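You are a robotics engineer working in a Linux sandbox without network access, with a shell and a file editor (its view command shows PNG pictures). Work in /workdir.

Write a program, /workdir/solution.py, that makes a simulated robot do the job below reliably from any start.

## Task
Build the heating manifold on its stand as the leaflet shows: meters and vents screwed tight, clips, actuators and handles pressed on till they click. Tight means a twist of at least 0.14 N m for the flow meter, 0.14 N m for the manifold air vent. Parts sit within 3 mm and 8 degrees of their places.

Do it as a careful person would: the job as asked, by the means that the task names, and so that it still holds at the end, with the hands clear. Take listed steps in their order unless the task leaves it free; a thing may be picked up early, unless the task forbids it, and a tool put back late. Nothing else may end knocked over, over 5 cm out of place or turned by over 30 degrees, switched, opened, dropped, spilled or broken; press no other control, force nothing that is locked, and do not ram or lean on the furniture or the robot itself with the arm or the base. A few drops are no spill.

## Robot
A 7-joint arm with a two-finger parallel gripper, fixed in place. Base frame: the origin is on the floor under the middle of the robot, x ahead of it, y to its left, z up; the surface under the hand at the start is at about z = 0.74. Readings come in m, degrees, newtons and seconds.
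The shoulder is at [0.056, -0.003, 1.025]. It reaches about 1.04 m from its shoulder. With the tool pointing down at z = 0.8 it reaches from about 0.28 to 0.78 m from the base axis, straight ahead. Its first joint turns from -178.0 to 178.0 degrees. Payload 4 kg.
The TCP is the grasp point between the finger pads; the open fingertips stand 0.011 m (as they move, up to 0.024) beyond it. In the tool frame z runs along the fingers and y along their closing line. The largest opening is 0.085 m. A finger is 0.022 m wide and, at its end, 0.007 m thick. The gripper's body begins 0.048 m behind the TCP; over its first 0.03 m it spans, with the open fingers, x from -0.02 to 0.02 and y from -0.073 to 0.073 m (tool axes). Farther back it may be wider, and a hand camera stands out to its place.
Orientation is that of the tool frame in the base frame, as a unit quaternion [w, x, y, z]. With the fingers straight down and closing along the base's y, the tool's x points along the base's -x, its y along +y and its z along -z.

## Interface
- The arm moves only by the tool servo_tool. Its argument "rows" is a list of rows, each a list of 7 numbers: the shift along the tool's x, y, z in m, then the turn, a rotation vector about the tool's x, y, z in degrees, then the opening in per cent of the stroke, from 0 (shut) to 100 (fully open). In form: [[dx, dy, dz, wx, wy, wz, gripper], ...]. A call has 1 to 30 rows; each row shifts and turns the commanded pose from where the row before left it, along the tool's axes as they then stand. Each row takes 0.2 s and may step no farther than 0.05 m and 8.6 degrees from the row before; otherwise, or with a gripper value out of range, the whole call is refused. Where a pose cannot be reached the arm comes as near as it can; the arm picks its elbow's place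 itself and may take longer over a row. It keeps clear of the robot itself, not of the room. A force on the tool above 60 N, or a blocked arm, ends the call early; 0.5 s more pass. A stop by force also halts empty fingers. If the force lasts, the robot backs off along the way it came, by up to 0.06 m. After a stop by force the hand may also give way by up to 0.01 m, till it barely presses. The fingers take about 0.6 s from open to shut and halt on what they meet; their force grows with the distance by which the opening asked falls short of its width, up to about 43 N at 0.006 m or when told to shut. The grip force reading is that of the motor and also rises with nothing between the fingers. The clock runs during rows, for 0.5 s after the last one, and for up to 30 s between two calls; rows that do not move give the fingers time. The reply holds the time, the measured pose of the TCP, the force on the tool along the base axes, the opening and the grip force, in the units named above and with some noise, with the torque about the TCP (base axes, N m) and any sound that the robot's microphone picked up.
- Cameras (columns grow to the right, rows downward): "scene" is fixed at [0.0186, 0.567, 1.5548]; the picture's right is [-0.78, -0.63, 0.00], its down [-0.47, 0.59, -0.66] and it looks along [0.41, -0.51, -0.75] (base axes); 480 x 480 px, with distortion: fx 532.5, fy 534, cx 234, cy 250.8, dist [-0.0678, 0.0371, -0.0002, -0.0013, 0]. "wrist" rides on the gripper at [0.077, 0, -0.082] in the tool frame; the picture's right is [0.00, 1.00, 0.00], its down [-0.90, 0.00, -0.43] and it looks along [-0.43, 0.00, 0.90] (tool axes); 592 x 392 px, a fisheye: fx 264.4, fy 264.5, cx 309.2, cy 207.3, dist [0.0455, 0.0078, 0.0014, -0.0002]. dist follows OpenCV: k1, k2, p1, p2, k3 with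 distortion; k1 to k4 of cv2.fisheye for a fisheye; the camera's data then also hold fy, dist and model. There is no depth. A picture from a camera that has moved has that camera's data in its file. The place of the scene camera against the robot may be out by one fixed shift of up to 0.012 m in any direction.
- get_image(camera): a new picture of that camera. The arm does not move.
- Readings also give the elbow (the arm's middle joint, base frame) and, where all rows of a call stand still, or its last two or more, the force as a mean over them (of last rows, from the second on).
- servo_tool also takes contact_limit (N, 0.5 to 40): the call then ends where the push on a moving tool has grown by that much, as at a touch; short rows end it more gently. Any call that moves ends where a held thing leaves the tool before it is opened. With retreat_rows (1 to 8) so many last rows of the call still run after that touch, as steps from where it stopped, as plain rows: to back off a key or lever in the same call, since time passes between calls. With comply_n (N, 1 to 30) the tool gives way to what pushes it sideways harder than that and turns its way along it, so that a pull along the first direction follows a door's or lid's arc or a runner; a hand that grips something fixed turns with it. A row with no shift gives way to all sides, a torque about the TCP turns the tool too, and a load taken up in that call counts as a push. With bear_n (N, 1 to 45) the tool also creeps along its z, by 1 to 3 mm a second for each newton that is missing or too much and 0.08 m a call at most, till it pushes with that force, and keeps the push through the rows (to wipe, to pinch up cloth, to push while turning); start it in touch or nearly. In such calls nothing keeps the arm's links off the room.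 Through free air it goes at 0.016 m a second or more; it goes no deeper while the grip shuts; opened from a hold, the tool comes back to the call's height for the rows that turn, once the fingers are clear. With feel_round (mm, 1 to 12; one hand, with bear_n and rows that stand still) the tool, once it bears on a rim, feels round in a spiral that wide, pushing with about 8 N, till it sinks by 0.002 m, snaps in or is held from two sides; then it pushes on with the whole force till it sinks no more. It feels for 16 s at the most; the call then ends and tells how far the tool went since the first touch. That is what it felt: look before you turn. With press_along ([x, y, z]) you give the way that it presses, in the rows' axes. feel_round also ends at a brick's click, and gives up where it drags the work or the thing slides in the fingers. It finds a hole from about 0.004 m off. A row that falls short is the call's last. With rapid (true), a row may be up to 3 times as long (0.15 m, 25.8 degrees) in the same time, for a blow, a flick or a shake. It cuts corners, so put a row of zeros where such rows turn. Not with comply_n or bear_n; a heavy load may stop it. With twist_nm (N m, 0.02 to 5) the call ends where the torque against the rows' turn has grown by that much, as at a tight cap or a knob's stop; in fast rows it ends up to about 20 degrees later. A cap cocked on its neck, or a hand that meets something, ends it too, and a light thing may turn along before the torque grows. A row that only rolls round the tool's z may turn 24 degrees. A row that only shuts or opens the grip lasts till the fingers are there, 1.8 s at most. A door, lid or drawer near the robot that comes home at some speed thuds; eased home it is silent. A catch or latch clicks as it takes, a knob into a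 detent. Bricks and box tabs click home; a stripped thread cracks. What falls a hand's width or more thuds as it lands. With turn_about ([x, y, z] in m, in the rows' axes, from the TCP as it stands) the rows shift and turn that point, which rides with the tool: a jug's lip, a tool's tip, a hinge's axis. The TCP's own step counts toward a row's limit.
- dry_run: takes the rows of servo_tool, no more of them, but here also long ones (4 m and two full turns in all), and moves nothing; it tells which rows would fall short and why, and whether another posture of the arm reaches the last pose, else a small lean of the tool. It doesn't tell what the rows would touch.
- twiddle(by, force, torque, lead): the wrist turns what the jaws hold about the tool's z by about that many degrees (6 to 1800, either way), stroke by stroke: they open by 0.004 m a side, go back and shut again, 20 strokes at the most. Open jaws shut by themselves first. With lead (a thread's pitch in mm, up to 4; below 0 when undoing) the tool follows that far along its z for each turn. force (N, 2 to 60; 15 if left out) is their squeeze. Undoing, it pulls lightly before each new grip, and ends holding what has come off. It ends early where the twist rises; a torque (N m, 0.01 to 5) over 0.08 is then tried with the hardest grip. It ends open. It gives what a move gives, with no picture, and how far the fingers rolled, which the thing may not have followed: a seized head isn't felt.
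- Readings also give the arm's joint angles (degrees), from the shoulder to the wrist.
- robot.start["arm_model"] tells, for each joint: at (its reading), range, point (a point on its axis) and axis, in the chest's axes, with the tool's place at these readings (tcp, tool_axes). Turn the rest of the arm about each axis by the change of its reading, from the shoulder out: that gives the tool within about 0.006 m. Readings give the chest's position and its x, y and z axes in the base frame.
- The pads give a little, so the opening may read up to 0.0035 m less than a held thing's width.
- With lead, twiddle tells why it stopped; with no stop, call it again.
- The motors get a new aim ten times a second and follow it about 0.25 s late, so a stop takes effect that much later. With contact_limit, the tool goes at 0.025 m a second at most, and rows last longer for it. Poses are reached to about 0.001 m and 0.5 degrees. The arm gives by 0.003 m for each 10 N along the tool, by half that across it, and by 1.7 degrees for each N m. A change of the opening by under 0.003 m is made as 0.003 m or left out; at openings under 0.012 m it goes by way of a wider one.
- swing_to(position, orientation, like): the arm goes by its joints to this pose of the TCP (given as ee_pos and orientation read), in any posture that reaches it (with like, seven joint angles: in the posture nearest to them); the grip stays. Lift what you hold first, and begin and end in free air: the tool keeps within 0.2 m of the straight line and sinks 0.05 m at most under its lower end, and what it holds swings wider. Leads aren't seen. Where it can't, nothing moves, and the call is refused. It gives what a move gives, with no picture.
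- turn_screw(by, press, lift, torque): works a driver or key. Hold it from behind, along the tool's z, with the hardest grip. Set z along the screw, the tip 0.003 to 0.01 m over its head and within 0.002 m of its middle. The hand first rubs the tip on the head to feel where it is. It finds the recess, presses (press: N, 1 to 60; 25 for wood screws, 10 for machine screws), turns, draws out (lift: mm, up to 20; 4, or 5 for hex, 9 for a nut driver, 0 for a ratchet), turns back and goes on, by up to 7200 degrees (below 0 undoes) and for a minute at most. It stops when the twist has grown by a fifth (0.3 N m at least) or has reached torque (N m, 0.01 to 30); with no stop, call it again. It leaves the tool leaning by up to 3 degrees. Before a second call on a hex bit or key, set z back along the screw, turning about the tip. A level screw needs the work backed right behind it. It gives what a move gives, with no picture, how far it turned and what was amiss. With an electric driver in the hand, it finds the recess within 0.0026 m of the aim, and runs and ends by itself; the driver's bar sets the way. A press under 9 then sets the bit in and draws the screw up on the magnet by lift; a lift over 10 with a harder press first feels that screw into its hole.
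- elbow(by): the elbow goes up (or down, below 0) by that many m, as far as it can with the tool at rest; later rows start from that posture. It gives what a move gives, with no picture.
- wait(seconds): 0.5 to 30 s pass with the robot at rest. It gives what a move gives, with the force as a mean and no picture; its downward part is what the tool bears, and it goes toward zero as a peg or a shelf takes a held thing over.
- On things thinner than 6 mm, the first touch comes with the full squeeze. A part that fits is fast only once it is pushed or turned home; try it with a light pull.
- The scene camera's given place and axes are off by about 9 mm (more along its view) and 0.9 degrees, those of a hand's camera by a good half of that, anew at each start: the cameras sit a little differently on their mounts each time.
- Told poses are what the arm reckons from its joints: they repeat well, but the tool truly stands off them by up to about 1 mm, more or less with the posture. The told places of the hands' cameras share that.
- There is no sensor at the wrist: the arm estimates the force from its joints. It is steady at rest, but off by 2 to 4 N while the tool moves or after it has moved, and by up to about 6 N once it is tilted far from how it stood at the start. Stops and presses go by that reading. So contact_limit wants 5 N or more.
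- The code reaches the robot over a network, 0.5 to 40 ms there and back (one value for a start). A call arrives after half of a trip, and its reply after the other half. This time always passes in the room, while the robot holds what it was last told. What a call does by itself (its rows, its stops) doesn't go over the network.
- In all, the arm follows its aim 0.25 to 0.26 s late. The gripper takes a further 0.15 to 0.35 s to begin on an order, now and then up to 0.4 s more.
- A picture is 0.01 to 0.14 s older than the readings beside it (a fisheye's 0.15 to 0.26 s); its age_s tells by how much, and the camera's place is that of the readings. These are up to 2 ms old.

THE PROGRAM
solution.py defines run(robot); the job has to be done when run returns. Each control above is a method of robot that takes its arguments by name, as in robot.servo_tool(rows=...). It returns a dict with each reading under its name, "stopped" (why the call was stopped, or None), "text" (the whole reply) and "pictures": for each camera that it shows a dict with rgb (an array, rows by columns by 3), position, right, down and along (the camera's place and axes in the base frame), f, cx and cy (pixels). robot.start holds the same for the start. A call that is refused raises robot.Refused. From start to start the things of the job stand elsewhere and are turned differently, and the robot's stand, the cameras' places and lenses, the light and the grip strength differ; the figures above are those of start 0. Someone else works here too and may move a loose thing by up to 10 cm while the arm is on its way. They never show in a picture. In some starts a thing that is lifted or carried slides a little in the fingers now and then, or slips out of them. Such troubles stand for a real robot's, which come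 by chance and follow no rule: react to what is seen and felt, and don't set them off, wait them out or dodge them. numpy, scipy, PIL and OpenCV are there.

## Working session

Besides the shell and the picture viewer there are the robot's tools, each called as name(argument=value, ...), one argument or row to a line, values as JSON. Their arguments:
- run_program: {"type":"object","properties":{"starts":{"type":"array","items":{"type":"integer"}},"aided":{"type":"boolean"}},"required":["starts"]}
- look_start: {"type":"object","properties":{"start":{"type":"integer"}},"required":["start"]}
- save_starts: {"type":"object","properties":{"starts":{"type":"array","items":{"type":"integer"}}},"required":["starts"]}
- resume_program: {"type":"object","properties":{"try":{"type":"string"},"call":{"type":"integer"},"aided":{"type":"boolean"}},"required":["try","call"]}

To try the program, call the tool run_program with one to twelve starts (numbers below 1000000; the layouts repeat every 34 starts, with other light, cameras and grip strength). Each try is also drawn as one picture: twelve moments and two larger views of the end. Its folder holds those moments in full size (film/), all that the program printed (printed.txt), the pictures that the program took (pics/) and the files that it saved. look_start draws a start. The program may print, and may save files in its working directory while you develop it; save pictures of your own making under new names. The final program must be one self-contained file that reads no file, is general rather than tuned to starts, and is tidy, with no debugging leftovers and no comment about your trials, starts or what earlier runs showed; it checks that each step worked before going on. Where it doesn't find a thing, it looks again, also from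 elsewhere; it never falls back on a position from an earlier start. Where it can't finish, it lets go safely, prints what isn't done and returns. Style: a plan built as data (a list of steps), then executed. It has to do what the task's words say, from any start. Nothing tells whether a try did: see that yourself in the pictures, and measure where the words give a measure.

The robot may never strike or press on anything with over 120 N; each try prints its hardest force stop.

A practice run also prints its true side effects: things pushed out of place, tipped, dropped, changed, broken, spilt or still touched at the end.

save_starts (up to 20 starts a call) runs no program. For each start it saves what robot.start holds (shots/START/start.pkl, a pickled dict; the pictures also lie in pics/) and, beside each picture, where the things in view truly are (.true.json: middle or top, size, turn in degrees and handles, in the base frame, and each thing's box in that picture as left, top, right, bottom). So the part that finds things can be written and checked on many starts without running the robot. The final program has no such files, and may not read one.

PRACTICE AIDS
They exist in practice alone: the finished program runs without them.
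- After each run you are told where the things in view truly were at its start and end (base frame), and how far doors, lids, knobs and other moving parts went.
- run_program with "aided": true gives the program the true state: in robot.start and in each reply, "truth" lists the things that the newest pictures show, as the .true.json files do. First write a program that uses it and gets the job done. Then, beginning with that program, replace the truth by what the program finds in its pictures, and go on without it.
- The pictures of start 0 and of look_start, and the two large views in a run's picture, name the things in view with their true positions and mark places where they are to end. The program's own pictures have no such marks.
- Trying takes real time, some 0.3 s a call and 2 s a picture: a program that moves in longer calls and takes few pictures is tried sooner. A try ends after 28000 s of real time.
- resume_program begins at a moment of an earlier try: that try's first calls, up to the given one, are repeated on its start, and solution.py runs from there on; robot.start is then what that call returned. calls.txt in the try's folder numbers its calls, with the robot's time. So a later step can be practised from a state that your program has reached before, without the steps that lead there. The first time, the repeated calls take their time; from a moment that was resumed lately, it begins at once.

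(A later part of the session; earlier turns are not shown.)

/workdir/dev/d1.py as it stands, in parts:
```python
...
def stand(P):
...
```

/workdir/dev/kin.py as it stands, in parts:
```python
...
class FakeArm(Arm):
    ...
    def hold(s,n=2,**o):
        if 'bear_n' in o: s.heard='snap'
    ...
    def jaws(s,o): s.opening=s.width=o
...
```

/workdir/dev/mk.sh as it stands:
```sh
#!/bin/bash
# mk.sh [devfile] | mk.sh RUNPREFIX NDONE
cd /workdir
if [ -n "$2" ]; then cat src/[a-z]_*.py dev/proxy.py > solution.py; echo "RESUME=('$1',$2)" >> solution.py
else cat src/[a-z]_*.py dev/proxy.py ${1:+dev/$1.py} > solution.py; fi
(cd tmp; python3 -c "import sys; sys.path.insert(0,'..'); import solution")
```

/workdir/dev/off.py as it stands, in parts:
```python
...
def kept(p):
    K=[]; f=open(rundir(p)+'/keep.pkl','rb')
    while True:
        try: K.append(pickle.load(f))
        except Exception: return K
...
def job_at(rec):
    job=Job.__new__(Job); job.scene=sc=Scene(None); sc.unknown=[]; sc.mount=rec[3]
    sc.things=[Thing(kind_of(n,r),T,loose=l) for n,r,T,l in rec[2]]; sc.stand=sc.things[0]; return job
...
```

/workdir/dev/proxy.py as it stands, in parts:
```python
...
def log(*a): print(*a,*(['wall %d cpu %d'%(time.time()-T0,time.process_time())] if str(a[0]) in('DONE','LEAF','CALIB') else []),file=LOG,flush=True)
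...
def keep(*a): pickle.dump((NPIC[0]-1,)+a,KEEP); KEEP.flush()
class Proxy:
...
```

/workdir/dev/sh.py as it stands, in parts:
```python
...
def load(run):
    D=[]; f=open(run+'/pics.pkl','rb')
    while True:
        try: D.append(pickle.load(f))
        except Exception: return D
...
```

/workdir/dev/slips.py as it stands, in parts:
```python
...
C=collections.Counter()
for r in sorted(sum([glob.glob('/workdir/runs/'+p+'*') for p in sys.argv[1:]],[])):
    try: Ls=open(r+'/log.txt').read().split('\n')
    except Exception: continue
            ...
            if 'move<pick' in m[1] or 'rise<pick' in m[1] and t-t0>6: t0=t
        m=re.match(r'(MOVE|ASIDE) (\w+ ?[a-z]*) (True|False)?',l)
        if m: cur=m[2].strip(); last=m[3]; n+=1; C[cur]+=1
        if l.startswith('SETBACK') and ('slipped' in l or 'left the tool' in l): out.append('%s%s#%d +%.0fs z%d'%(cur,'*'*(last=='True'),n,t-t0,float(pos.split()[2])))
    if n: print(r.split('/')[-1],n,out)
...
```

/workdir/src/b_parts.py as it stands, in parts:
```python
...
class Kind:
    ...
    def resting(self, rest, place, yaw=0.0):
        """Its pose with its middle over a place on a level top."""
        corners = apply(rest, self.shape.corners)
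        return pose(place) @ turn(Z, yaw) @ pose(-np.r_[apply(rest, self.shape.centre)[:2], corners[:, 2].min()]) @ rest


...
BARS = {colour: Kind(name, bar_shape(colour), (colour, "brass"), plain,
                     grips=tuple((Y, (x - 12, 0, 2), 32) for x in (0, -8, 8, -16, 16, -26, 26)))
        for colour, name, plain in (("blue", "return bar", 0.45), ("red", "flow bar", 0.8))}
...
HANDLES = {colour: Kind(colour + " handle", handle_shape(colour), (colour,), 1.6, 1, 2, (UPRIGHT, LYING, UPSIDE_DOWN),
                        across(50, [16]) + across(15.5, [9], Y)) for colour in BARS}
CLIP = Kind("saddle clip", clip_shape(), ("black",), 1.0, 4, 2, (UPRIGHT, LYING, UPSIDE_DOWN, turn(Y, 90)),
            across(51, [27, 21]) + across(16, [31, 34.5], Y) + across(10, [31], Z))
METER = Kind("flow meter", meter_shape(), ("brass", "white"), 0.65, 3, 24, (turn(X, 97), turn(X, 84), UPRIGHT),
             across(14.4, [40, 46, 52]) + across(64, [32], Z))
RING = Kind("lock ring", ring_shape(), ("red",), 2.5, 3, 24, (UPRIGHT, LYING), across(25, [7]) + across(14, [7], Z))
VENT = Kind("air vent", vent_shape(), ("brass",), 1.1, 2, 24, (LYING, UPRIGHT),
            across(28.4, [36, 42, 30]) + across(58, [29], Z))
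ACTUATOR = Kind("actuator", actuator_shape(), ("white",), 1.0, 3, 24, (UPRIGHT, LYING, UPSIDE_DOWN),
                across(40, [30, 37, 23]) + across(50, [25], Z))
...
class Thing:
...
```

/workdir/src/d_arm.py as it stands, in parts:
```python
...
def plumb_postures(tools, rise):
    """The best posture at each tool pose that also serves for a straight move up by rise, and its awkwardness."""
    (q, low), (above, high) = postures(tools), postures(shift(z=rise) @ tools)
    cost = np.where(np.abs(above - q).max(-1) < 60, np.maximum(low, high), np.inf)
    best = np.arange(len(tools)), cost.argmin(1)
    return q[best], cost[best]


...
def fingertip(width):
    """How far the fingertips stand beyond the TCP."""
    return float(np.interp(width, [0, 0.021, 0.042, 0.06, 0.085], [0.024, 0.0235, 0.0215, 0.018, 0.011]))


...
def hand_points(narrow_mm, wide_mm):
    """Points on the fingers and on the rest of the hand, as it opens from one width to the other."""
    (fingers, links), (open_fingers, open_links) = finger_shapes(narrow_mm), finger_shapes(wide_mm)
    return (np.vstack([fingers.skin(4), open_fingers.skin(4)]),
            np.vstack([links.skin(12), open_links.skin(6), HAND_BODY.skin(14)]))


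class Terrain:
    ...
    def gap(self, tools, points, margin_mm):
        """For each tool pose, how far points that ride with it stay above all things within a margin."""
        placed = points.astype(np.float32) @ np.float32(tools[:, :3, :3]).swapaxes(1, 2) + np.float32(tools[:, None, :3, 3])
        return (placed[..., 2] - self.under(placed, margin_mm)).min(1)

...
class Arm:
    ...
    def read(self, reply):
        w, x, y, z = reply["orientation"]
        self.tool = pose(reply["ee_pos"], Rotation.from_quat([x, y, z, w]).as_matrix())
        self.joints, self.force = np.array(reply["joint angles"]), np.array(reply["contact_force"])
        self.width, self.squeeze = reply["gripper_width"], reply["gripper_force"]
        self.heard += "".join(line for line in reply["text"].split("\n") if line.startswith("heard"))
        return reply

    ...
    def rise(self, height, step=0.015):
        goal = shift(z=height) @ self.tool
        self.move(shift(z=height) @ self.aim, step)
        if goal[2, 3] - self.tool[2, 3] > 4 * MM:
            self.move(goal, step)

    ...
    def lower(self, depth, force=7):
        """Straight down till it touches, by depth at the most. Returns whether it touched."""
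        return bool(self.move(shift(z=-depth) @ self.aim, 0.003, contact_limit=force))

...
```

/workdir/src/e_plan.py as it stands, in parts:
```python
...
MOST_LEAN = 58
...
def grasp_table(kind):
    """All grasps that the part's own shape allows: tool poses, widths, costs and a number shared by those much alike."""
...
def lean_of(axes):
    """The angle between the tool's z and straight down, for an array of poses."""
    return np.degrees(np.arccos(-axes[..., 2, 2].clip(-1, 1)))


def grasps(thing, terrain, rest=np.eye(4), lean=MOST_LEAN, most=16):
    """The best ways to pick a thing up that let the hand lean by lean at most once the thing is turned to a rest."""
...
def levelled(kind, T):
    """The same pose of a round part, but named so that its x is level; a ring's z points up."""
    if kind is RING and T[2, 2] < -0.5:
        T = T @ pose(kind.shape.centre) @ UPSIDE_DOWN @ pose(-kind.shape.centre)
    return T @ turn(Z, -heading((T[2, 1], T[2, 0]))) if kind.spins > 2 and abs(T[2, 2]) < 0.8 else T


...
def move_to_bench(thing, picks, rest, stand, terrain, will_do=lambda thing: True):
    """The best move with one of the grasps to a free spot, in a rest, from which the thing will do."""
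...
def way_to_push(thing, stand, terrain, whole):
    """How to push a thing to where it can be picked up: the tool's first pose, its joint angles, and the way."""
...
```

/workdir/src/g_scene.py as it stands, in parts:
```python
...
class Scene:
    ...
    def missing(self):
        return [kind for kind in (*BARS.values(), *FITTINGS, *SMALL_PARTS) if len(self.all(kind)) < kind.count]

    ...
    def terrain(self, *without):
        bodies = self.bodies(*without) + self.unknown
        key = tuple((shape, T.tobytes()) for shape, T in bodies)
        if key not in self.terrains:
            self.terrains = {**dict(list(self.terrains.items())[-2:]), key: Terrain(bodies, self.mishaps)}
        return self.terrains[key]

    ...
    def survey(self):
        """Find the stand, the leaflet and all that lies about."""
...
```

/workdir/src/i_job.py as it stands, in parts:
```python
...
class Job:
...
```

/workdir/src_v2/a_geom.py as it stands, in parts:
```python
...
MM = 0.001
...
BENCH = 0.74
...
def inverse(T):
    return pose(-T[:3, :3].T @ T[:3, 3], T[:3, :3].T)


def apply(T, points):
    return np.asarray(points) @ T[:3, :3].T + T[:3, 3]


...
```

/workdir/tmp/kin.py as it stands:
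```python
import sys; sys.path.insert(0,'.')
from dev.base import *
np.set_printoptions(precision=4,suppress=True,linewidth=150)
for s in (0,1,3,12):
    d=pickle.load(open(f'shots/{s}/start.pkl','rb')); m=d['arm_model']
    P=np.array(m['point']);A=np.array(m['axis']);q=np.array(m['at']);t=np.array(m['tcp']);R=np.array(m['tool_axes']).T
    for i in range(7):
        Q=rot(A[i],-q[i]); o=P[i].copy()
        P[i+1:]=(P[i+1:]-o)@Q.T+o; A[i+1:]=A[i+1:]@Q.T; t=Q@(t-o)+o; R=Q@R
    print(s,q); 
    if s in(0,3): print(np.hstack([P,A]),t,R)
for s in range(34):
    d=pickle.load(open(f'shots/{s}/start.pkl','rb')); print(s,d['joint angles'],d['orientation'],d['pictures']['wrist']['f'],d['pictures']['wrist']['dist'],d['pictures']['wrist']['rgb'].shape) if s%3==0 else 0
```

```bash
cd /workdir && ./py -m dev.tr 032_start7 clip 92 130 | cut -c1-330; ./py -m dev.tr 032_start6 clip 70 112 | cut -c1-330; ./py -m dev.slips 030 031 032; ls runs/032_start7 runs/032_start7/film
```

```text
92 view<look_at_load<carry [ 481. -183.  798.] [([496, 559, 748], -1.0, 90), ([480, 138, 814], 90.0, 0), ([485, -190, 783], -3.0, 90), ([480, -38, 814], -90.0, 0)]
93 view<reach_round<pick [ 481. -183.  815.] [([496, 559, 748], -1.0, 90), ([480, 138, 814], 90.0, 0), ([485, -190, 748], 119.0, 90), ([480, -38, 814], -90.0, 0)]
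94 view<pick<shift_thing [ 482. -184.  766.] [([496, 559, 748], -1.0, 90), ([480, 138, 814], 90.0, 0), ([486, -190, 748], -174.0, 90), ([480, -38, 814], -90.0, 0)]
95 view<look_at<look_round [ 379. -242.  897.] [([496, 559, 748], -1.0, 90), ([480, 138, 814], 90.0, 0), ([6, 220, 64], -130.0, 180), ([480, -38, 814], -90.0, 0)]
124 view<pick<shift_thing [503. 559. 763.] [([496, 559, 748], -91.0, 90), ([480, 138, 814], 90.0, 0), ([6, 220, 64], -130.0, 180), ([480, -38, 814], -90.0, 0)]
125 view<look_at_load<carry [492. 294. 798.] [([485, 290, 783], -75.0, 90), ([480, 138, 814], 90.0, 0), ([6, 220, 64], -130.0, 180), ([480, -38, 814], -90.0, 0)]
126 view<reach_round<pick [491. 294. 815.] [([485, 290, 748], 29.0, 90), ([480, 138, 814], 90.0, 0), ([6, 220, 64], -130.0, 180), ([480, -38, 814], -90.0, 0)]
127 view<pick<shift_thing [491. 294. 765.] [([485, 290, 748], 118.0, 90), ([480, 138, 814], 90.0, 0), ([6, 220, 64], -130.0, 180), ([480, -38, 814], -90.0, 0)]
128 view<look_at_load<carry [476. 305. 801.] [([485, 290, 794], 120.0, 0), ([480, 138, 814], 90.0, 0), ([6, 220, 64], -130.0, 180), ([480, -38, 814], -90.0, 0)]
129 view<reach_round<pick [485. 291. 832.] [([485, 290, 758], 120.0, 0), ([480, 138, 814], 90.0, 0), ([6, 220, 64], -130.0, 180), ([480, -38, 814], -90.0, 0)]
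70 view<reach_round<pick [524. 380. 831.] [([480, -188, 814], 90.0, 0), ([525, 380, 758], -120.0, 0), ([731, -368, 748], 141.0, 90), ([480, -12, 814], 89.0, 0)]
71 view<pick<set_on [525. 379. 782.] [([480, -188, 814], 90.0, 0), ([525, 379, 758], -120.0, 0), ([731, -368, 748], 141.0, 90), ([480, -12, 814], 89.0, 0)]
72 view<look_at<look_round [569. 218. 913.] [([480, -188, 814], 90.0, 0), ([598, 421, 748], 81.0, 90), ([731, -368, 748], 141.0, 90), ([480, -12, 814], 89.0, 0)]
78 view<pick<shift_thing [596. 406. 764.] [([480, -188, 814], 90.0, 0), ([598, 421, 748], 151.0, 90), ([731, -368, 748], 141.0, 90), ([480, -12, 814], 89.0, 0)]
79 view<look_at<look_round [471. 326. 897.] [([480, -188, 814], 90.0, 0), ([619, 521, 758], -65.0, 180), ([731, -368, 748], 141.0, 90), ([480, -12, 814], 89.0, 0)]
84 view<look_at<look_round [ 659. -312.  837.] [([480, -188, 814], 90.0, 0), ([619, 521, 758], -65.0, 180), ([717, -367, 748], 143.0, 90), ([480, -12, 814], 89.0, 0)]
89 view<pick<shift_thing [ 707. -359.  765.] [([480, -188, 814], 90.0, 0), ([619, 521, 758], -65.0, 180), ([717, -366, 748], -126.0, 90), ([480, -12, 814], 89.0, 0)]
90 view<look_at<look_round [ 599. -390.  898.] [([480, -188, 814], 90.0, 0), ([619, 521, 758], -65.0, 180), ([711, -364, 748], 136.0, 90), ([480, -12, 814], 89.0, 0)]
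95 view<pick<shift_thing [ 705. -359.  765.] [([480, -188, 814], 90.0, 0), ([619, 521, 758], -65.0, 180), ([710, -364, 748], 52.0, 90), ([480, -12, 814], 89.0, 0)]
96 view<look_at_load<carry [ 476. -406.  800.] [([480, -188, 814], 90.0, 0), ([619, 521, 758], -65.0, 180), ([486, -421, 793], 120.0, 3), ([480, -12, 814], 89.0, 0)]
97 view<reach_round<pick [ 485. -420.  831.] [([480, -188, 814], 90.0, 0), ([619, 521, 758], -65.0, 180), ([485, -420, 758], 120.0, 0), ([480, -12, 814], 89.0, 0)]
99 view<look_at_load<carry [570. -12. 941.] [([480, -188, 814], 90.0, 0), ([619, 521, 758], -65.0, 180), ([570, -12, 914], 90.0, 0), ([480, -12, 814], 89.0, 0)]
100 view<mount<attempt [571. -11. 971.] [([480, -188, 814], 90.0, 0), ([619, 521, 758], -65.0, 180), ([570, -12, 869], 90.0, 0), ([480, -12, 814], 89.0, 0)]
030_start21 17 []
030_start23 44 ['saddle clip#11 +9s z855', 'saddle clip#14 +8s z887', 'red handle#22 +21s z766', 'air vent#32 +2s z821']
030_start5 35 ['saddle clip#11 +7s z827', 'saddle clip#29 +3s z817']
031_start2 30 ['saddle clip#10 +4s z818']
031_start21 40 ['red handle#20 +8s z804']
031_start6 10 []
031_start7 23 ['saddle clip#11 +13s z800', 'red handle#21 +8s z836']
031_start9 11 []
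032_start0 40 []
032_start1 37 []
032_start2 40 ['blue handle*#15 +9s z882', 'air vent*#30 +2s z821', 'actuator#32 +1s z823']
032_start4 26 []
032_start5 38 ['saddle clip#4 +2s z818']
032_start6 29 ['saddle clip*#10 +4s z906', 'saddle clip#11 +8s z835', 'saddle clip#12 +4s z851']
032_start7 24 ['return bar*#4 +1s z853', 'saddle clip#12 +10s z875']
032_start8 21 []
032_start9 35 []
Counter({'saddle clip': 222, 'actuator': 58, 'flow meter': 46, 'blue handle': 41, 'red handle': 37, 'lock ring': 36, 'air vent': 25, 'return bar': 18, 'flow bar': 17})
runs/032_start7:
calls.txt
film
film.png
keep.pkl
log.txt
pics
pics.pkl
printed.txt
solution.py

runs/032_start7/film:
00_0s.png
01_62s.png
02_147s.png
03_207s.png
04_333s.png
05_520s.png
06_790s.png
07_1026s.png
08_1277s.png
09_1496s.png
10_1865s.png
11_2274s.png
```

```bash
cd /workdir && cat > dev/slip2.py <<'EOF'
from dev.off import *
import re
for r in sorted(sum([glob.glob('/workdir/runs/'+p+'*') for p in sys.argv[1:]],[])):
    try: Ls=open(r+'/log.txt').read().split('\n')
    except Exception: continue
    if not any(l.startswith('SETBACK') and ('slipped' in l or 'left the tool' in l) for l in Ls): continue
    D=load(r); pic=0; mv=''; hist=[]
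    for l in Ls:
        m=re.match(r'\d+ PIC (\d+)',l)
        if m: pic=int(m[1])
        if re.match(r'\d+ (swing|servo|wait) ',l): hist.append(l)
        m=re.match(r'(MOVE|ASIDE) (\w+ ?[a-z]*) (True|False)?',l)
        if m: mv=l; name=m[2].strip().split()[-1]
        if l.startswith('SETBACK') and ('slipped' in l or 'left the tool' in l):
            print(r.split('/')[-1],mv[:75])
            for h in hist[-2:]: print('     ',re.sub(r'F \[[^\]]*\]|q \[[^\]]*\]','',h)[:140])
            get=lambda i:[tuple(np.int32(np.round(np.array(x['centre'])*1000)).tolist())+(x.get('tilt'),) for x in (D[i]['truth'] or []) if name in x['name']]
            b=sum([get(i) for i in range(max(pic-25,0),pic+1)],[])
            for i in range(pic+1,min(pic+30,len(D))):
                a=[x for x in get(i) if not any(np.abs(np.subtract(x[:3],y[:3])).max()<3 for y in b)]
                if a: print('      landed',a,i-pic); break
EOF
./py -m dev.slip2 030 031 032
```

```text
030_start23 MOVE saddle clip False cost 3.5 lean 34 55 w 0.051000000000000004 [ 485. -3
      441 servo order<move<rise 736.2 [ 493.7 -359.3  820.6]  w 0.0511 39.9
      442 swing swing<travel<carry 743.8 [ 472.5 -354.8  855.9]   w 0.0 27.3 stopped: the held thing left the tool; the commanded pose is now the 
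      landed [(466, -372, 748, 90)] 1
030_start23 MOVE saddle clip False cost 3.6 lean 34 55 w 0.051000000000000004 [531. 459
      548 swing swing<swing<travel 910.7 [530.7 480.6 837.4]   w 0.0511 39.2
      549 swing swing<swing<travel 914.1 [518.8 477.7 887.1]   w 0.0355 2.7 heard: thud stopped: the held thing left the tool; the commanded pose 
      landed [(598, 636, 748, 90)] 1
030_start23 MOVE red handle False cost 3.0 lean 30 30 w 0.05 [656.  42. 748.] [ 614. -2
      823 servo order<move<lower 1362.8 [ 603.5 -238.5  766.3]  w 0.0 32.2 stopped in row 10: TOUCH
      824 servo order<hold<lower_to 1363.9 [ 603.7 -238.6  766.3]  w 0.0 32.0
030_start23 MOVE air vent False cost 0.3 lean 5 5 w 0.028399999999999998 [495. 237. 754
      1277 servo order<move<rise 2296.4 [493.8 230.1 810.9]  w 0.0 32.6 stopped in row 3: the held thing left the tool; the commanded pose is now 
      1278 servo order<move<rise 2297.4 [493.8 230.  821.4]  w 0.0 32.3
      landed [(480, -127, 884, 2)] 17
030_start5 ASIDE saddle clip [ 422. -279.  748.] [555. -80. 740.]
      527 servo order<move<rise 856.7 [ 430.3 -279.8  860.1]  w 0.0512 44.3
      528 swing swing<travel<carry 860.8 [ 459.7 -191.   827.4]   w 0.0229 3.6 stopped: the held thing left the tool; the commanded pose is now th
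      landed [(533, -154, 748, 90)] 1
030_start5 ASIDE saddle clip [ 555. -200.  758.] [ 554. -200.  740.]
      1210 servo order<move<rise 1914.4 [ 555.2 -199.8  837.9]  w 0.0155 44.5
      1211 swing swing<travel<carry 1915.7 [ 554.5 -199.7  817.5]   w 0.0 35.9 stopped: the held thing left the tool; the commanded pose is now th
      landed [(540, -206, 758, 0)] 1
031_start2 MOVE saddle clip False cost 4.4 lean 34 55 w 0.051000000000000004 [531. 409
      454 servo order<move<rise 853.6 [526.1 415.8 820. ]  w 0.0512 46.9
      455 swing swing<swing<travel 855.6 [525.9 419.1 818. ]   w 0.0128 2.6 stopped: the held thing left the tool; the commanded pose is now the m
      landed [(553, 403, 748, 90)] 1
031_start21 MOVE red handle False cost 2.7 lean 35 35 w 0.05 [728. 264. 748.] [623.  29
      1416 swing swing<travel<carry 3342.5 [617.4  38.2 844.7]   w 0.0 31.1
      1417 servo order<move<travel 3344.0 [617.   38.7 804.4]  w 0.0 31.3
031_start7 MOVE saddle clip False cost 8.0 lean 34 55 w 0.051000000000000004 [ 485. -1
      514 swing swing<travel<carry 937.4 [ 477.1 -204.8  881.1]   w 0.0513 46.2
      515 servo order<move<travel 939.1 [ 477.1 -205.2  800.5]  w 0.0399 0.1 stopped in row 5: the held thing left the tool; the commanded pose is
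      landed [(499, -172, 748, 90)] 1
031_start7 MOVE red handle False cost 3.1 lean 44 45 w 0.05 [ 592. -251.  748.] [ 525.
      835 swing swing<travel<carry 1510.1 [ 499.5 -357.   838.9]   w 0.0501 46.6
      836 swing swing<travel<carry 1511.8 [ 499.4 -340.4  836.3]   w 0.0276 2.5 stopped: the held thing left the tool; the commanded pose is now t
032_start2 MOVE blue handle True cost 0.4 lean 0 0 w 0.05 [ 444. -320.  750.] [480. 13
      615 swing swing<travel<carry 984.3 [479.4 132.2 962.9]   w 0.0 35.3
      616 servo order<move<travel 985.9 [479.3 131.9 882.5]  w 0.0 35.0
032_start2 MOVE air vent True cost 1.7 lean 54 34 w 0.028399999999999998 [628. 468. 75
      1242 servo order<move<pick 2290.8 [617.  455.5 780.8]  w 0.0287 47.1
      1243 servo order<move<rise 2292.3 [617.  455.6 821.4]  w 0.0 37.6 stopped in row 4: the held thing left the tool; the commanded pose is now 
032_start2 MOVE actuator False cost 1.1 lean 10 10 w 0.05 [ 421. -159.  760.] [ 497. -
      1325 servo order<move<pick 2510.6 [ 419.9 -159.2  782.6]  w 0.05 46.1
      1326 servo order<move<rise 2511.7 [ 420.3 -159.3  823. ]  w 0.0393 0.0 stopped in row 4: the held thing left the tool; the commanded pose is
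      landed [(430, -155, 760, 90)] 1
032_start5 MOVE saddle clip False cost 2.7 lean 34 55 w 0.051000000000000004 [315. 560
      210 servo order<move<rise 359.6 [301.9 560.3 819.3]  w 0.0508 44.5
      211 swing swing<swing<travel 360.8 [302.7 561.2 818.8]   w 0.0 16.9 stopped: the held thing left the tool; the commanded pose is now the mea
      landed [(328, 559, 758, 0)] 1
032_start6 MOVE saddle clip True cost 1.3 lean 0 0 w 0.051000000000000004 [525. 380. 7
      438 servo order<move<rise 680.6 [524.6 378.9 837.1]  w 0.0508 45.6
      439 swing swing<travel<carry 682.9 [582.2 241.  906.2]   w 0.034 3.0 heard: thud stopped: the held thing left the tool; the commanded pose i
      landed [(598, 421, 748, 90)] 1
032_start6 MOVE saddle clip False cost 3.1 lean 39 50 w 0.051000000000000004 [598. 421
      473 swing swing<travel<carry 731.3 [555.2 345.4 843. ]   w 0.0508 45.3
      474 swing swing<travel<carry 734.3 [530.8 376.1 835.9]   w 0.0024 2.8 stopped: the held thing left the tool; the commanded pose is now the m
      landed [(619, 521, 758, 180)] 1
032_start6 MOVE saddle clip False cost 4.2 lean 34 55 w 0.051000000000000004 [ 717. -3
      527 servo order<move<travel 819.8 [ 706.  -358.6  860.1]  w 0.0508 45.3
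      528 swing swing<travel<carry 821.1 [ 674.3 -377.3  851.9]   w 0.0192 2.9 stopped: the held thing left the tool; the commanded pose is now th
      landed [(711, -364, 748, 90)] 1
032_start7 MOVE return bar True cost 1.3 lean 0 0 w 0.032 [ 335. -138.  783.] [480.  5
      240 servo order<move<pick 388.8 [ 335.1 -132.3  814.2]  w 0.0321 46.6
      241 servo order<move<rise 390.2 [ 335.2 -132.5  853.5]  w 0.0 28.4 stopped in row 4: the held thing left the tool; the commanded pose is now
      landed [(480, 56, 859, 1)] 7
032_start7 MOVE saddle clip False cost 8.0 lean 34 55 w 0.051000000000000004 [ 485. -1
      534 swing swing<travel<carry 838.5 [ 344.3 -169.9  880.7]   w 0.0513 46.6
      535 swing swing<travel<carry 840.0 [ 379.2 -163.5  875.1]   w 0.0045 2.7 heard: thud stopped: the held thing left the tool; the commanded po
      landed [(6, 220, 64, 180)] 1
```

```bash
cd /workdir && grep -n "hold<reach_round\|^MOVE\|hold<jaws" runs/032_start5/log.txt | sed -n 1,30p | cut -c1-140; sed -n 200,206p runs/032_start5/calls.txt | cut -c1-200
```

```text
1:1 servo order<hold<jaws 1.9 [ 417.    81.2 1128.7] F [0.1, 0.3, 0.0] w 0.0 35.6
78:MOVE return bar True cost 2.1 lean 0 0 w 0.032 [488.  35. 778.] [430. 200. 807.]
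81:77 servo order<hold<jaws 153.6 [524.3  29.3 843.2] F [-0.3, -0.7, 0.6] w 0.0443 0.0
88:84 servo order<hold<reach_round 161.7 [525.7  29.4 794.3] F [0.5, -1.2, 1.0] w 0.0443 0.0
89:85 servo order<hold<jaws 163.5 [524.8  29.6 794.3] F [0.9, -0.7, 0.7] w 0.0319 44.9
104:99 servo order<hold<jaws 184.6 [430.1 245.5 820.7] F [0.3, -0.5, 1.0] w 0.0403 0.1
109:104 servo order<hold<jaws 193.4 [429.4 244.3 880.6] F [0.8, -0.1, -1.8] w 0.0 31.2
120:MOVE flow bar True cost 0.4 lean 0 0 w 0.032 [284. 392. 783.] [520. 200. 862.]
123:113 servo order<hold<jaws 205.8 [284.6 397.3 848.5] F [0.5, 0.3, 0.5] w 0.0441 0.1
133:123 servo order<hold<reach_round 216.6 [283.9 397.3 799.6] F [0.3, -0.1, 1.3] w 0.0441 0.0
134:124 servo order<hold<jaws 217.9 [284.3 397.3 798.4] F [0.2, -0.6, 2.5] w 0.0319 44.6
148:137 servo order<hold<jaws 236.0 [520.  212.5 873.9] F [-0.1, -2.2, 0.1] w 0.0403 0.0
153:142 servo order<hold<jaws 241.1 [519.2 211.7 933.2] F [0.6, -0.2, 0.4] w 0.0 31.2
190:MOVE saddle clip False cost 1.9 lean 5 5 w 0.051000000000000004 [339. 430. 748.] [333. 560. 748.]
192:172 servo order<hold<jaws 312.5 [331.8 430.2 812.9] F [0.2, -0.5, 0.2] w 0.0628 0.0
199:179 servo order<hold<reach_round 320.6 [331.5 429.9 763.4] F [0.9, 0.3, 0.6] w 0.0628 0.2
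200:180 servo order<hold<jaws 322.4 [331.5 429.8 763.3] F [0.9, 0.3, 0.6] w 0.0508 45.3
214:194 servo order<hold<jaws 338.6 [307.3 560.1 763.4] F [1.0, 0.5, -0.3] w 0.0601 0.1
217:MOVE saddle clip False cost 2.7 lean 34 55 w 0.051000000000000004 [315. 560. 748.] [315. 560. 740.]
220:199 servo order<hold<jaws 346.7 [302.3 559.9 813.4] F [-0.1, -0.2, 0.8] w 0.0632 0.0
225:204 servo order<hold<reach_round 353.0 [301.7 560.1 763.9] F [-0.5, 0.3, 1.2] w 0.0632 0.1
226:205 servo order<hold<jaws 354.8 [301.7 560.1 763.9] F [-0.4, 0.3, 1.2] w 0.0508 44.5
250:MOVE saddle clip False cost 2.0 lean 5 5 w 0.051000000000000004 [215. 325. 748.] [546. -24. 748.]
253:229 servo order<hold<jaws 397.7 [216.7 326.1 812.7] F [0.2, -0.5, 0.0] w 0.0632 0.0
263:239 servo order<hold<reach_round 408.5 [216.  325.9 763.1] F [0.8, -0.9, 1.2] w 0.0632 0.0
264:240 servo order<hold<jaws 410.3 [215.9 325.9 763.2] F [0.7, -0.8, 1.1] w 0.0508 45.4
278:254 servo order<hold<jaws 429.8 [554.9 -40.8 767.1] F [0.6, 0.0, -0.1] w 0.0601 0.0
281:MOVE saddle clip False cost 2.3 lean 39 50 w 0.051000000000000004 [555. -40. 748.] [555. -80. 740.]
283:258 servo order<hold<jaws 436.9 [562.3 -53.  814.2] F [-0.7, -1.3, -0.9] w 0.0632 0.1
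291:266 servo order<hold<reach_round 445.9 [562.  -51.8 764.4] F [-2.1, -2.7, 0.8] w 0.0632 0.1
200 347.7 s wait
201 347.7 s get_image
202 349.2 s servo_tool
203 352.1 s servo_tool
204 353.0 s servo_tool
205 354.8 s servo_tool
206 355.7 s servo_tool
```

```bash
cd /workdir && cat > dev/e40.py <<'EOF'

def run(robot):
    robot = Proxy(robot); arm = Arm(robot)
    def show(tag): print(tag, round(arm.opening/MM,1), '->', round(arm.width/MM,1), arm.squeeze)
    for under in (5,4,3,2.5,2,1.5,1,0.5):
        arm.jaws(0); arm.hold(2); w=arm.width
        arm.jaws(w-under*MM); arm.hold(2); show('from shut %.1f'%under)
    for under in (4,3,2,1.5,1,0.5):
        arm.jaws(0.063); arm.hold(2)
        arm.jaws(w-under*MM); arm.hold(2); show('from open %.1f'%under)
    arm.jaws(w-2*MM); arm.hold(2); show('again')
    arm.rise(0.01); show('lifted')
    arm.jaws(0); arm.hold(2); show('shut')
    arm.jaws(w-2*MM); arm.hold(2); show('relaxed in air')
    arm.lower(0.012); show('down')
    arm.jaws(0.063); arm.hold(2); arm.rise(0.05); arm.jaws(w-2*MM); arm.hold(2); show('empty')
    arm.jaws(0.0124); arm.hold(2); show('empty');  arm.jaws(0.008); arm.hold(2); show('empty')
EOF
dev/mk.sh e40
```

```text
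(no output)
```

resume_program(
  try="032_start5",
  call=204,
  aided=true,
)

```text
start 5: the program ran to its end; ended at 434 s after 73 calls; force stops 0; side effects: none; picture: runs/033_start5/film.png
truly, at the start (base frame, m): flow bar middle [0.285, 0.392, 0.782], turned -90.0 degrees; return bar middle [0.488, 0.034, 0.776], turned 171.0 degrees; red lock ring middle [0.489, 0.596, 0.747], turned -118.0 degrees; red lock ring middle [0.548, 0.737, 0.747], turned -45.0 degrees; red lock ring middle [0.358, 0.298, 0.747], turned -16.0 degrees; saddle clip middle [0.339, 0.43, 0.748], turned -179.0 degrees; saddle clip middle [0.215, 0.325, 0.748], turned 13.0 degrees; saddle clip middle [0.418, -0.16, 0.748], turned 77.0 degrees; saddle clip middle [0.422, -0.279, 0.748], turned -8.0 degrees; flow meter middle [0.635, 0.441, 0.751], turned 19.0 degrees; valve actuator middle [0.499, -0.269, 0.76], turned 163.0 degrees; flow meter middle [0.508, 0.444, 0.751], turned -166.0 degrees; valve actuator middle [0.735, -0.082, 0.76], turned 180.0 degrees; flow meter middle [0.393, 0.408, 0.751], turned -1.0 degrees; valve actuator middle [0.36, -0.063, 0.76], turned 107.0 degrees; manifold air vent middle [0.691, 0.545, 0.754], turned 63.0 degrees
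truly, at the end (base frame, m): flow bar middle [0.52, 0.207, 0.857], turned -90.0 degrees; return bar middle [0.43, 0.207, 0.802], turned -90.0 degrees; red lock ring middle [0.489, 0.596, 0.747], turned -118.0 degrees; red lock ring middle [0.548, 0.737, 0.747], turned -45.0 degrees; red lock ring middle [0.358, 0.298, 0.747], turned -16.0 degrees; saddle clip middle [0.314, 0.56, 0.748], turned 179.0 degrees; saddle clip middle [0.418, -0.16, 0.748], turned 77.0 degrees; saddle clip middle [0.422, -0.279, 0.748], turned -8.0 degrees; flow meter middle [0.635, 0.441, 0.751], turned 19.0 degrees; valve actuator middle [0.499, -0.269, 0.76], turned 163.0 degrees; flow meter middle [0.508, 0.444, 0.751], turned -166.0 degrees; valve actuator middle [0.735, -0.082, 0.76], turned 180.0 degrees; flow meter middle [0.393, 0.408, 0.751], turned -1.0 degrees; valve actuator middle [0.36, -0.063, 0.76], turned 107.0 degrees; manifold air vent middle [0.691, 0.545, 0.754], turned 63.0 degrees; red butterfly handle middle [0.463, -0.05, 0.748], turned 26.0 degrees
from shut 5.0 45.8 -> 50.8 23.6
from shut 4.0 46.8 -> 50.8 18.8
from shut 3.0 47.8 -> 50.8 19.1
from shut 2.5 48.3 -> 50.8 19.9
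from shut 2.0 48.8 -> 50.8 19.4
from shut 1.5 49.3 -> 50.8 16.8
from shut 1.0 49.8 -> 50.8 2.4
from shut 0.5 50.3 -> 50.8 1.9
from open 4.0 46.8 -> 50.8 17.5
from open 3.0 47.8 -> 50.8 17.7
from open 2.0 48.8 -> 50.8 17.6
from open 1.5 49.3 -> 50.8 16.9
from open 1.0 49.8 -> 50.8 1.7
from open 0.5 50.3 -> 50.8 0.5
again 48.8 -> 50.8 17.7
lifted 48.8 -> 50.8 17.3
shut 0.0 -> 50.8 42.7
relaxed in air 48.8 -> 50.8 19.6
down 48.8 -> 50.8 19.3
empty 48.8 -> 49.6 0.0
empty 12.4 -> 12.4 0.1
empty 8.0 -> 8.8 0.1
```

```bash
cd /workdir && cat dev/kin.py; cat dev/lib.py; cat dev/ed.py
```

```text
"""kinematic dry run of the whole job on random layouts: kin.py seed0 seed1"""
from dev.off import *
import dev.lib as L, collections
STAT=collections.defaultdict(list); NOTE=[]
L.log=lambda *a: NOTE.append(' '.join(map(str,a))) if a[0] in('SETBACK','ASIDE','PUSH') else STAT['moves'].append(1) if a[0]=='MOVE' else None
L.print=lambda *a:None; L.resumed=lambda j:False
class FakeArm(Arm):
    def __init__(s):
        s.heard='';s.load=NO_LOAD; s.joints=np.array([0,12,0,85,0,83,0.]); s.tool=s.aim=s.bound_for=tool_and_forearm(s.joints[None])[0][0]; s.width=s.opening=0; s.force=0; s.robot=type('R',(),dict(n=0,twiddle=None))
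    def hold(s,n=2,**o):
        if 'bear_n' in o: s.heard='snap'
    def order(s,c,**k): return dict(stopped='torque asked')
    def jaws(s,o): s.opening=s.width=o
    def move(s,goal,step=0,**o):
        if o.get('contact_limit')==7 and len(s.load): goal=shift(z=max(0,BENCH-apply(goal,s.load)[:,2].min()))@goal
        q=nearest_posture(goal,s.joints)
        if q is None: NOTE.append('unreachable move'); return
        s.joints=q; s.tool=s.aim=goal
    def swing(s,goal,q,splits=2):
        STAT['deg'].append(abs(q-s.joints).max())
        if len(s.load): STAT['high'].append(goal[2,3]-BENCH)
        s.joints=q; s.tool=s.aim=goal
def pick(s,thing,grasp):
    s.reach_round(thing,grasp); s.arm.width=grasp.width; s.load=type('Ld',(),dict(thing=thing,width=grasp.width,H=inverse(grasp.G),follow=lambda s,v:None))()
    s.arm.load=apply(s.load.H,thing.kind.shape.skin(10)); s.scene.forget(thing); s.arm.rise(0.055)
lt=Hand.lower_to
Hand.pick=pick; Hand.lower_to=lambda s,T,h,b: lt(s,T,h,0)
Scene.view=lambda s:type('V',(),dict(tool=s.arm.tool,eye=(s.arm.tool@CAMERA)[:3,3])); Scene.study=lambda s,v:None; Scene.rejudged=lambda s,t,st:t; Scene.take_stock=lambda *a:None; Scene.survey=lambda s:None
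Scene.refitted=lambda s,b,v,l:b.T; Scene.measure_manifold=lambda s:None; Scene.search_bench=lambda s:None
def sf(s,kind,place,seats): raise Setback('lost')
Scene.search_for=sf
STANDS=[v[0] if v[0][:3,1]@(v[0][:3,3]-SHOULDER)>0 else v[0]@turn(Z,180) for v in pickle.load(open('/workdir/tmp/stands.pkl','rb')).values()]
FIX=[(HOLDERS[0],(-260,71)),(HOLDERS[1],(-374,-59)),(CRADLE,(190,-190)),(CRADLE,(-190,-190))]
def layout(seed,gap=4):
    rng=np.random.default_rng(seed); S=STANDS[seed%len(STANDS)]
    job=Job.__new__(Job); job.arm=FakeArm(); job.scene=sc=Scene(job.arm); job.hand=Hand(job.arm,sc); job.done={}; sc.unknown=[]
    sc.stand=Thing(STAND,S,loose=False); sc.things=[sc.stand,Thing(LEAFLET_ROOM,S@at(10,205),loose=False)]+[Thing(k,S@at(*p)) for k,p in FIX]
    sc.things+=[Thing(BARS['red'],S@at(-190,-190,46.5)),Thing(BARS['blue'],S@at(190,-190,46.5))]
    if np.linalg.norm((sc.things[-1].centre-SHOULDER)[:2])<0.3: sc.things[-1].T=S@at(250,0,40)@turn(Z,90)
    for k in SMALL_PARTS:
        for _ in range(k.count):
            te=sc.terrain()
            while True:
                p=apply(S,(rng.uniform(-.53,.53),rng.uniform(-.26,.15),0)); r=np.linalg.norm((p-SHOULDER)[:2])
                T=k.resting(k.rests[0] if k in(RING,METER,VENT) else LYING,p,rng.uniform(0,360))
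                if 0.3<r<0.9 and te.under(apply(T,k.shape.skin(4)),gap).max()<BENCH+1e-4: break
            sc.things.append(Thing(k,T))
    return job
if __name__=='__main__':
    for seed in range(int(sys.argv[1]),int(sys.argv[2])):
        job=layout(seed); STAT.clear(); NOTE.clear(); t=time.time()
        try: job.build()
        except Setback as e: NOTE.append('GAVE UP '+str(e))
        c=collections.Counter(n.split('[')[0] for n in NOTE)
        print(seed,'done',len(job.done),'moves',len(STAT['moves']),'deg',int(sum(STAT['deg'])),'high',np.round(np.percentile(STAT['high'],[50,90,100]),2),'%ds'%(time.time()-t),dict(c),flush=True)
import sys,pickle,glob,time,json; sys.path.insert(0,'/workdir')
def log(*a): print(*a)
RESUME=("",-1)
def keep(*a): pass
for f in sorted(glob.glob('/workdir/src/*.py')): exec(compile(open(f).read(),f,'exec'))
from dev.tools import sheet
np.set_printoptions(precision=2,suppress=True,linewidth=170)
def sub(path, old, new):
    path='/workdir/src/'+path.replace('.py','')+'.py' if '/' not in path else path
    s=open(path).read(); assert s.count(old)==1,(path,old,s.count(old)); open(path,'w').write(s.replace(old,new))
def between(path,a,b,new):
    path='/workdir/src/'+path.replace('.py','')+'.py' if '/' not in path else path
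    s=open(path).read(); assert s.count(a)==1,(a,s.count(a)); i=s.index(a); j=s.index(b,i+1) if b else len(s); open(path,'w').write(s[:i]+new+s[j:])
```

```bash
cd /workdir && cat > dev/t5.py <<'EOF'
from dev.off import *
K=[k for k in kept('032_start8') if k[1]=='scene']
job=job_at(K[0]); sc=job.scene; S=sc.stand.T
sc.things=[t for t in sc.things if t.kind not in BARS.values()]
for t in sc.things:
    c=apply(inverse(S),t.centre)/MM
    if abs(c[0])<300 and c[1]>-100: print(t.kind.name,np.round(c),np.round((inverse(S)@t.T)[:3,2],2))
for t in sc.things:
    c=apply(inverse(S),t.centre)/MM
    if t.kind in (RING,METER) and abs(c[0])<150 and c[1]>0:
        t.T=levelled(t.kind,t.T); te=sc.terrain(t)
        G,width,cost,att=grasp_table(t.kind); tools=t.T@G; ok=(lean_of(tools)<MOST_LEAN)&(np.abs(tools[:,2,1])<0.55)
        print(t.kind.name,ok.sum(),len(grasps(t,te,t.T)))
        for w in set(width):
            k=np.nonzero(ok&(width==w))[0]
            if not len(k): continue
            f,b=hand_points(round(w/MM),round(w/MM+7.2))
            gf=te.gap(tools[k],f,2); gb=te.gap(tools[k],b,2); r=np.isfinite(plumb_postures(tools[k],0.06)[1])
            print('  w',w,len(k),'fingers',(gf>1.2*MM).sum(),'body',(gb>3*MM).sum(),'reach',r.sum(),'f&b',((gf>1.2*MM)&(gb>3*MM)).sum(),'all',((gf>1.2*MM)&(gb>3*MM)&r).sum())
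        p=way_to_push(t,S,te,sc.terrain()); print('  push',p and (np.round(S[:3,:3].T@p[2]/MM),lean_of(p[0])))
EOF
./py -m dev.t5
```

```text
stand [ 0.  0. 65.] [-0. -0.  1.]
leaflet [  8. 286. 138.] [-0. -0.  1.]
holder [-260.   70.    8.] [-0. -0.  1.]
flow meter [-187.  -59.   11.] [-0.51 -0.85 -0.12]
flow meter [-74.  93.  14.] [ 0.61 -0.78  0.1 ]
blue handle [244.   8.   8.] [ 0.53 -0.85 -0.  ]
lock ring [-137.   51.    7.] [-0. -0.  1.]
saddle clip [-286.  153.    8.] [-0.12  0.99  0.  ]
saddle clip [-292.  -98.    8.] [-0.99 -0.17 -0.  ]
saddle clip [241. -80.   8.] [-0.  1.  0.]
flow meter 22188 0
  w 0.064 11040 fingers 1128 body 1980 reach 6168 f&b 204 all 0
  w 0.014400000000000001 11148 fingers 2 body 338 reach 7242 f&b 0 all 0
  push None
lock ring 11040 0
  w 0.025 11040 fingers 46 body 1499 reach 7652 f&b 5 all 0
  push None
```

```bash
cd /workdir && cat > dev/t6.py <<'EOF'
from dev.off import *
K=[k for k in kept('032_start6') if k[1]=='scene']
job=job_at(K[-1]); sc=job.scene; S=sc.stand.T
sc.things=[t for t in sc.things if not(t.kind is CLIP and t.loose)]
te=sc.terrain()
for kind in (CLIP,HANDLES['red'],ACTUATOR,RING,METER,VENT):
  for ri,rest in enumerate(kind.rests):
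    th=Thing(kind,kind.resting(rest,(0.525,0.38,BENCH),30))
    print(kind.name,ri,[len(grasps(th,te,r)) for r in kind.rests],[bool(move_to_bench(th,grasps(th,te,r),r,S,te)) for r in kind.rests])
EOF
./py -m dev.t6
```

```text
saddle clip 0 [16, 10, 0, 10] [True, False, False, True]
saddle clip 1 [7, 16, 8, 6] [True, True, False, True]
saddle clip 2 [0, 8, 16, 0] [False, False, True, False]
saddle clip 3 [0, 9, 8, 16] [False, False, False, True]
red handle 0 [16, 9, 0] [True, False, False]
red handle 1 [7, 16, 8] [True, True, False]
red handle 2 [0, 0, 16] [False, False, True]
actuator 0 [16, 16, 0] [True, True, False]
actuator 1 [16, 16, 16] [True, True, True]
actuator 2 [0, 16, 16] [False, True, True]
lock ring 0 [16, 16] [True, False]
lock ring 1 [16, 16] [False, True]
flow meter 0 [16, 16, 5] [True, True, True]
flow meter 1 [16, 16, 16] [True, True, True]
flow meter 2 [16, 16, 16] [False, False, True]
air vent 0 [16, 16] [True, True]
air vent 1 [16, 16] [True, True]
```

```bash
cd /workdir && cat >> dev/t5.py <<'EOF'
            if t.kind is RING:
                for i in np.nonzero(gf>1.2*MM)[0]:
                    Ts=inverse(S)@tools[k[i]]
                    print(np.round(Ts[:3,0],2),np.round(Ts[:3,2],2),np.round(apply(Ts,Z*fingertip(w))/MM),round(gf[i]/MM,1),round(gb[i]/MM,1),r[i])
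EOF
python3 - <<'EOF'
s=open('/workdir/dev/t5.py').read()
a=s.index("        p=way_to_push"); b=s.index("            if t.kind is RING")
open('/workdir/dev/t5.py','w').write(s[:a]+s[b:]+s[a:b])
EOF
./py -m dev.t5 | tail -48 | head -47 | awk 'NR%2==0'
```

```text
[ 0.99 -0.12  0.  ] [ 0.  0. -1.] [-143.   52.    4.] 4.1 -23.2 True
[-0.99  0.12 -0.  ] [ 0.  0. -1.] [-143.   52.    4.] 4.1 -21.2 True
[ 0.99 -0.11  0.09] [ 0.09 -0.01 -1.  ] [-143.   52.    4.] 2.6 -19.5 True
[ 0.7  -0.08  0.71] [ 0.7  -0.08 -0.71] [-131.   50.    9.] 1.4 10.8 False
[ 0.64 -0.07  0.77] [ 0.76 -0.09 -0.64] [-131.   50.   10.] 1.3 3.3 False
[ 0.57 -0.07  0.82] [ 0.81 -0.09 -0.57] [-131.   50.   10.] 1.2 0.1 False
[ 0.93 -0.11 -0.34] [-0.34  0.04 -0.94] [-144.   52.    6.] 1.2 -64.5 True
[ 0.96 -0.11 -0.26] [-0.26  0.03 -0.97] [-144.   52.    6.] 2.9 -36.4 True
[ 0.98 -0.11 -0.17] [-0.17  0.02 -0.98] [-143.   52.    5.] 3.2 -30.9 True
[-0.98  0.11  0.17] [-0.17  0.02 -0.98] [-143.   52.    5.] 3.2 -29.1 True
[ 0.99 -0.11 -0.09] [-0.09  0.01 -1.  ] [-143.   52.    5.] 3.6 -27.7 True
[-0.99  0.11  0.09] [-0.09  0.01 -1.  ] [-143.   52.    5.] 3.6 -25.9 True
[0.99 0.15 0.  ] [ 0.  0. -1.] [-143.   50.    4.] 4.1 -23.2 True
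[-0.99 -0.15 -0.  ] [ 0.  0. -1.] [-143.   50.    4.] 4.1 -21.2 True
[0.99 0.15 0.09] [ 0.09  0.01 -1.  ] [-143.   50.    4.] 2.6 -18.5 True
[0.7  0.1  0.71] [ 0.7   0.1  -0.71] [-131.   52.    9.] 1.4 6.5 False
[0.64 0.09 0.77] [ 0.76  0.11 -0.64] [-131.   52.   10.] 1.3 3.3 False
[0.57 0.08 0.82] [ 0.81  0.12 -0.57] [-131.   52.   10.] 1.2 0.1 False
[ 0.96  0.14 -0.26] [-0.26 -0.04 -0.97] [-144.   50.    6.] 1.8 -48.9 True
[ 0.97  0.14 -0.17] [-0.17 -0.03 -0.98] [-143.   50.    5.] 2.3 -30.9 True
[-0.97 -0.14  0.17] [-0.17 -0.03 -0.98] [-143.   50.    5.] 2.3 -29.1 True
[ 0.99  0.15 -0.09] [-0.09 -0.01 -1.  ] [-143.   50.    5.] 3.6 -27.7 True
[-0.99 -0.15  0.09] [-0.09 -0.01 -1.  ] [-143.   50.    5.] 3.6 -25.9 True
```

```bash
cd /workdir && cp -r src src_v3 && cat > dev/e41.py <<'EOF'

def run(robot):
    robot = Proxy(robot)
    job = Job(robot)
    job.scene.survey()
    keep('scene', [(x.kind.name, x.kind.shape.radius, x.T, x.loose) for x in job.scene.things], job.scene.mount, {}, robot.n)
    keep('sure', [(x.kind.name, x.sure) for x in job.scene.things])
    print([k.name for k in job.scene.missing()])
EOF
dev/mk.sh e41
```

```text
(no output)
```

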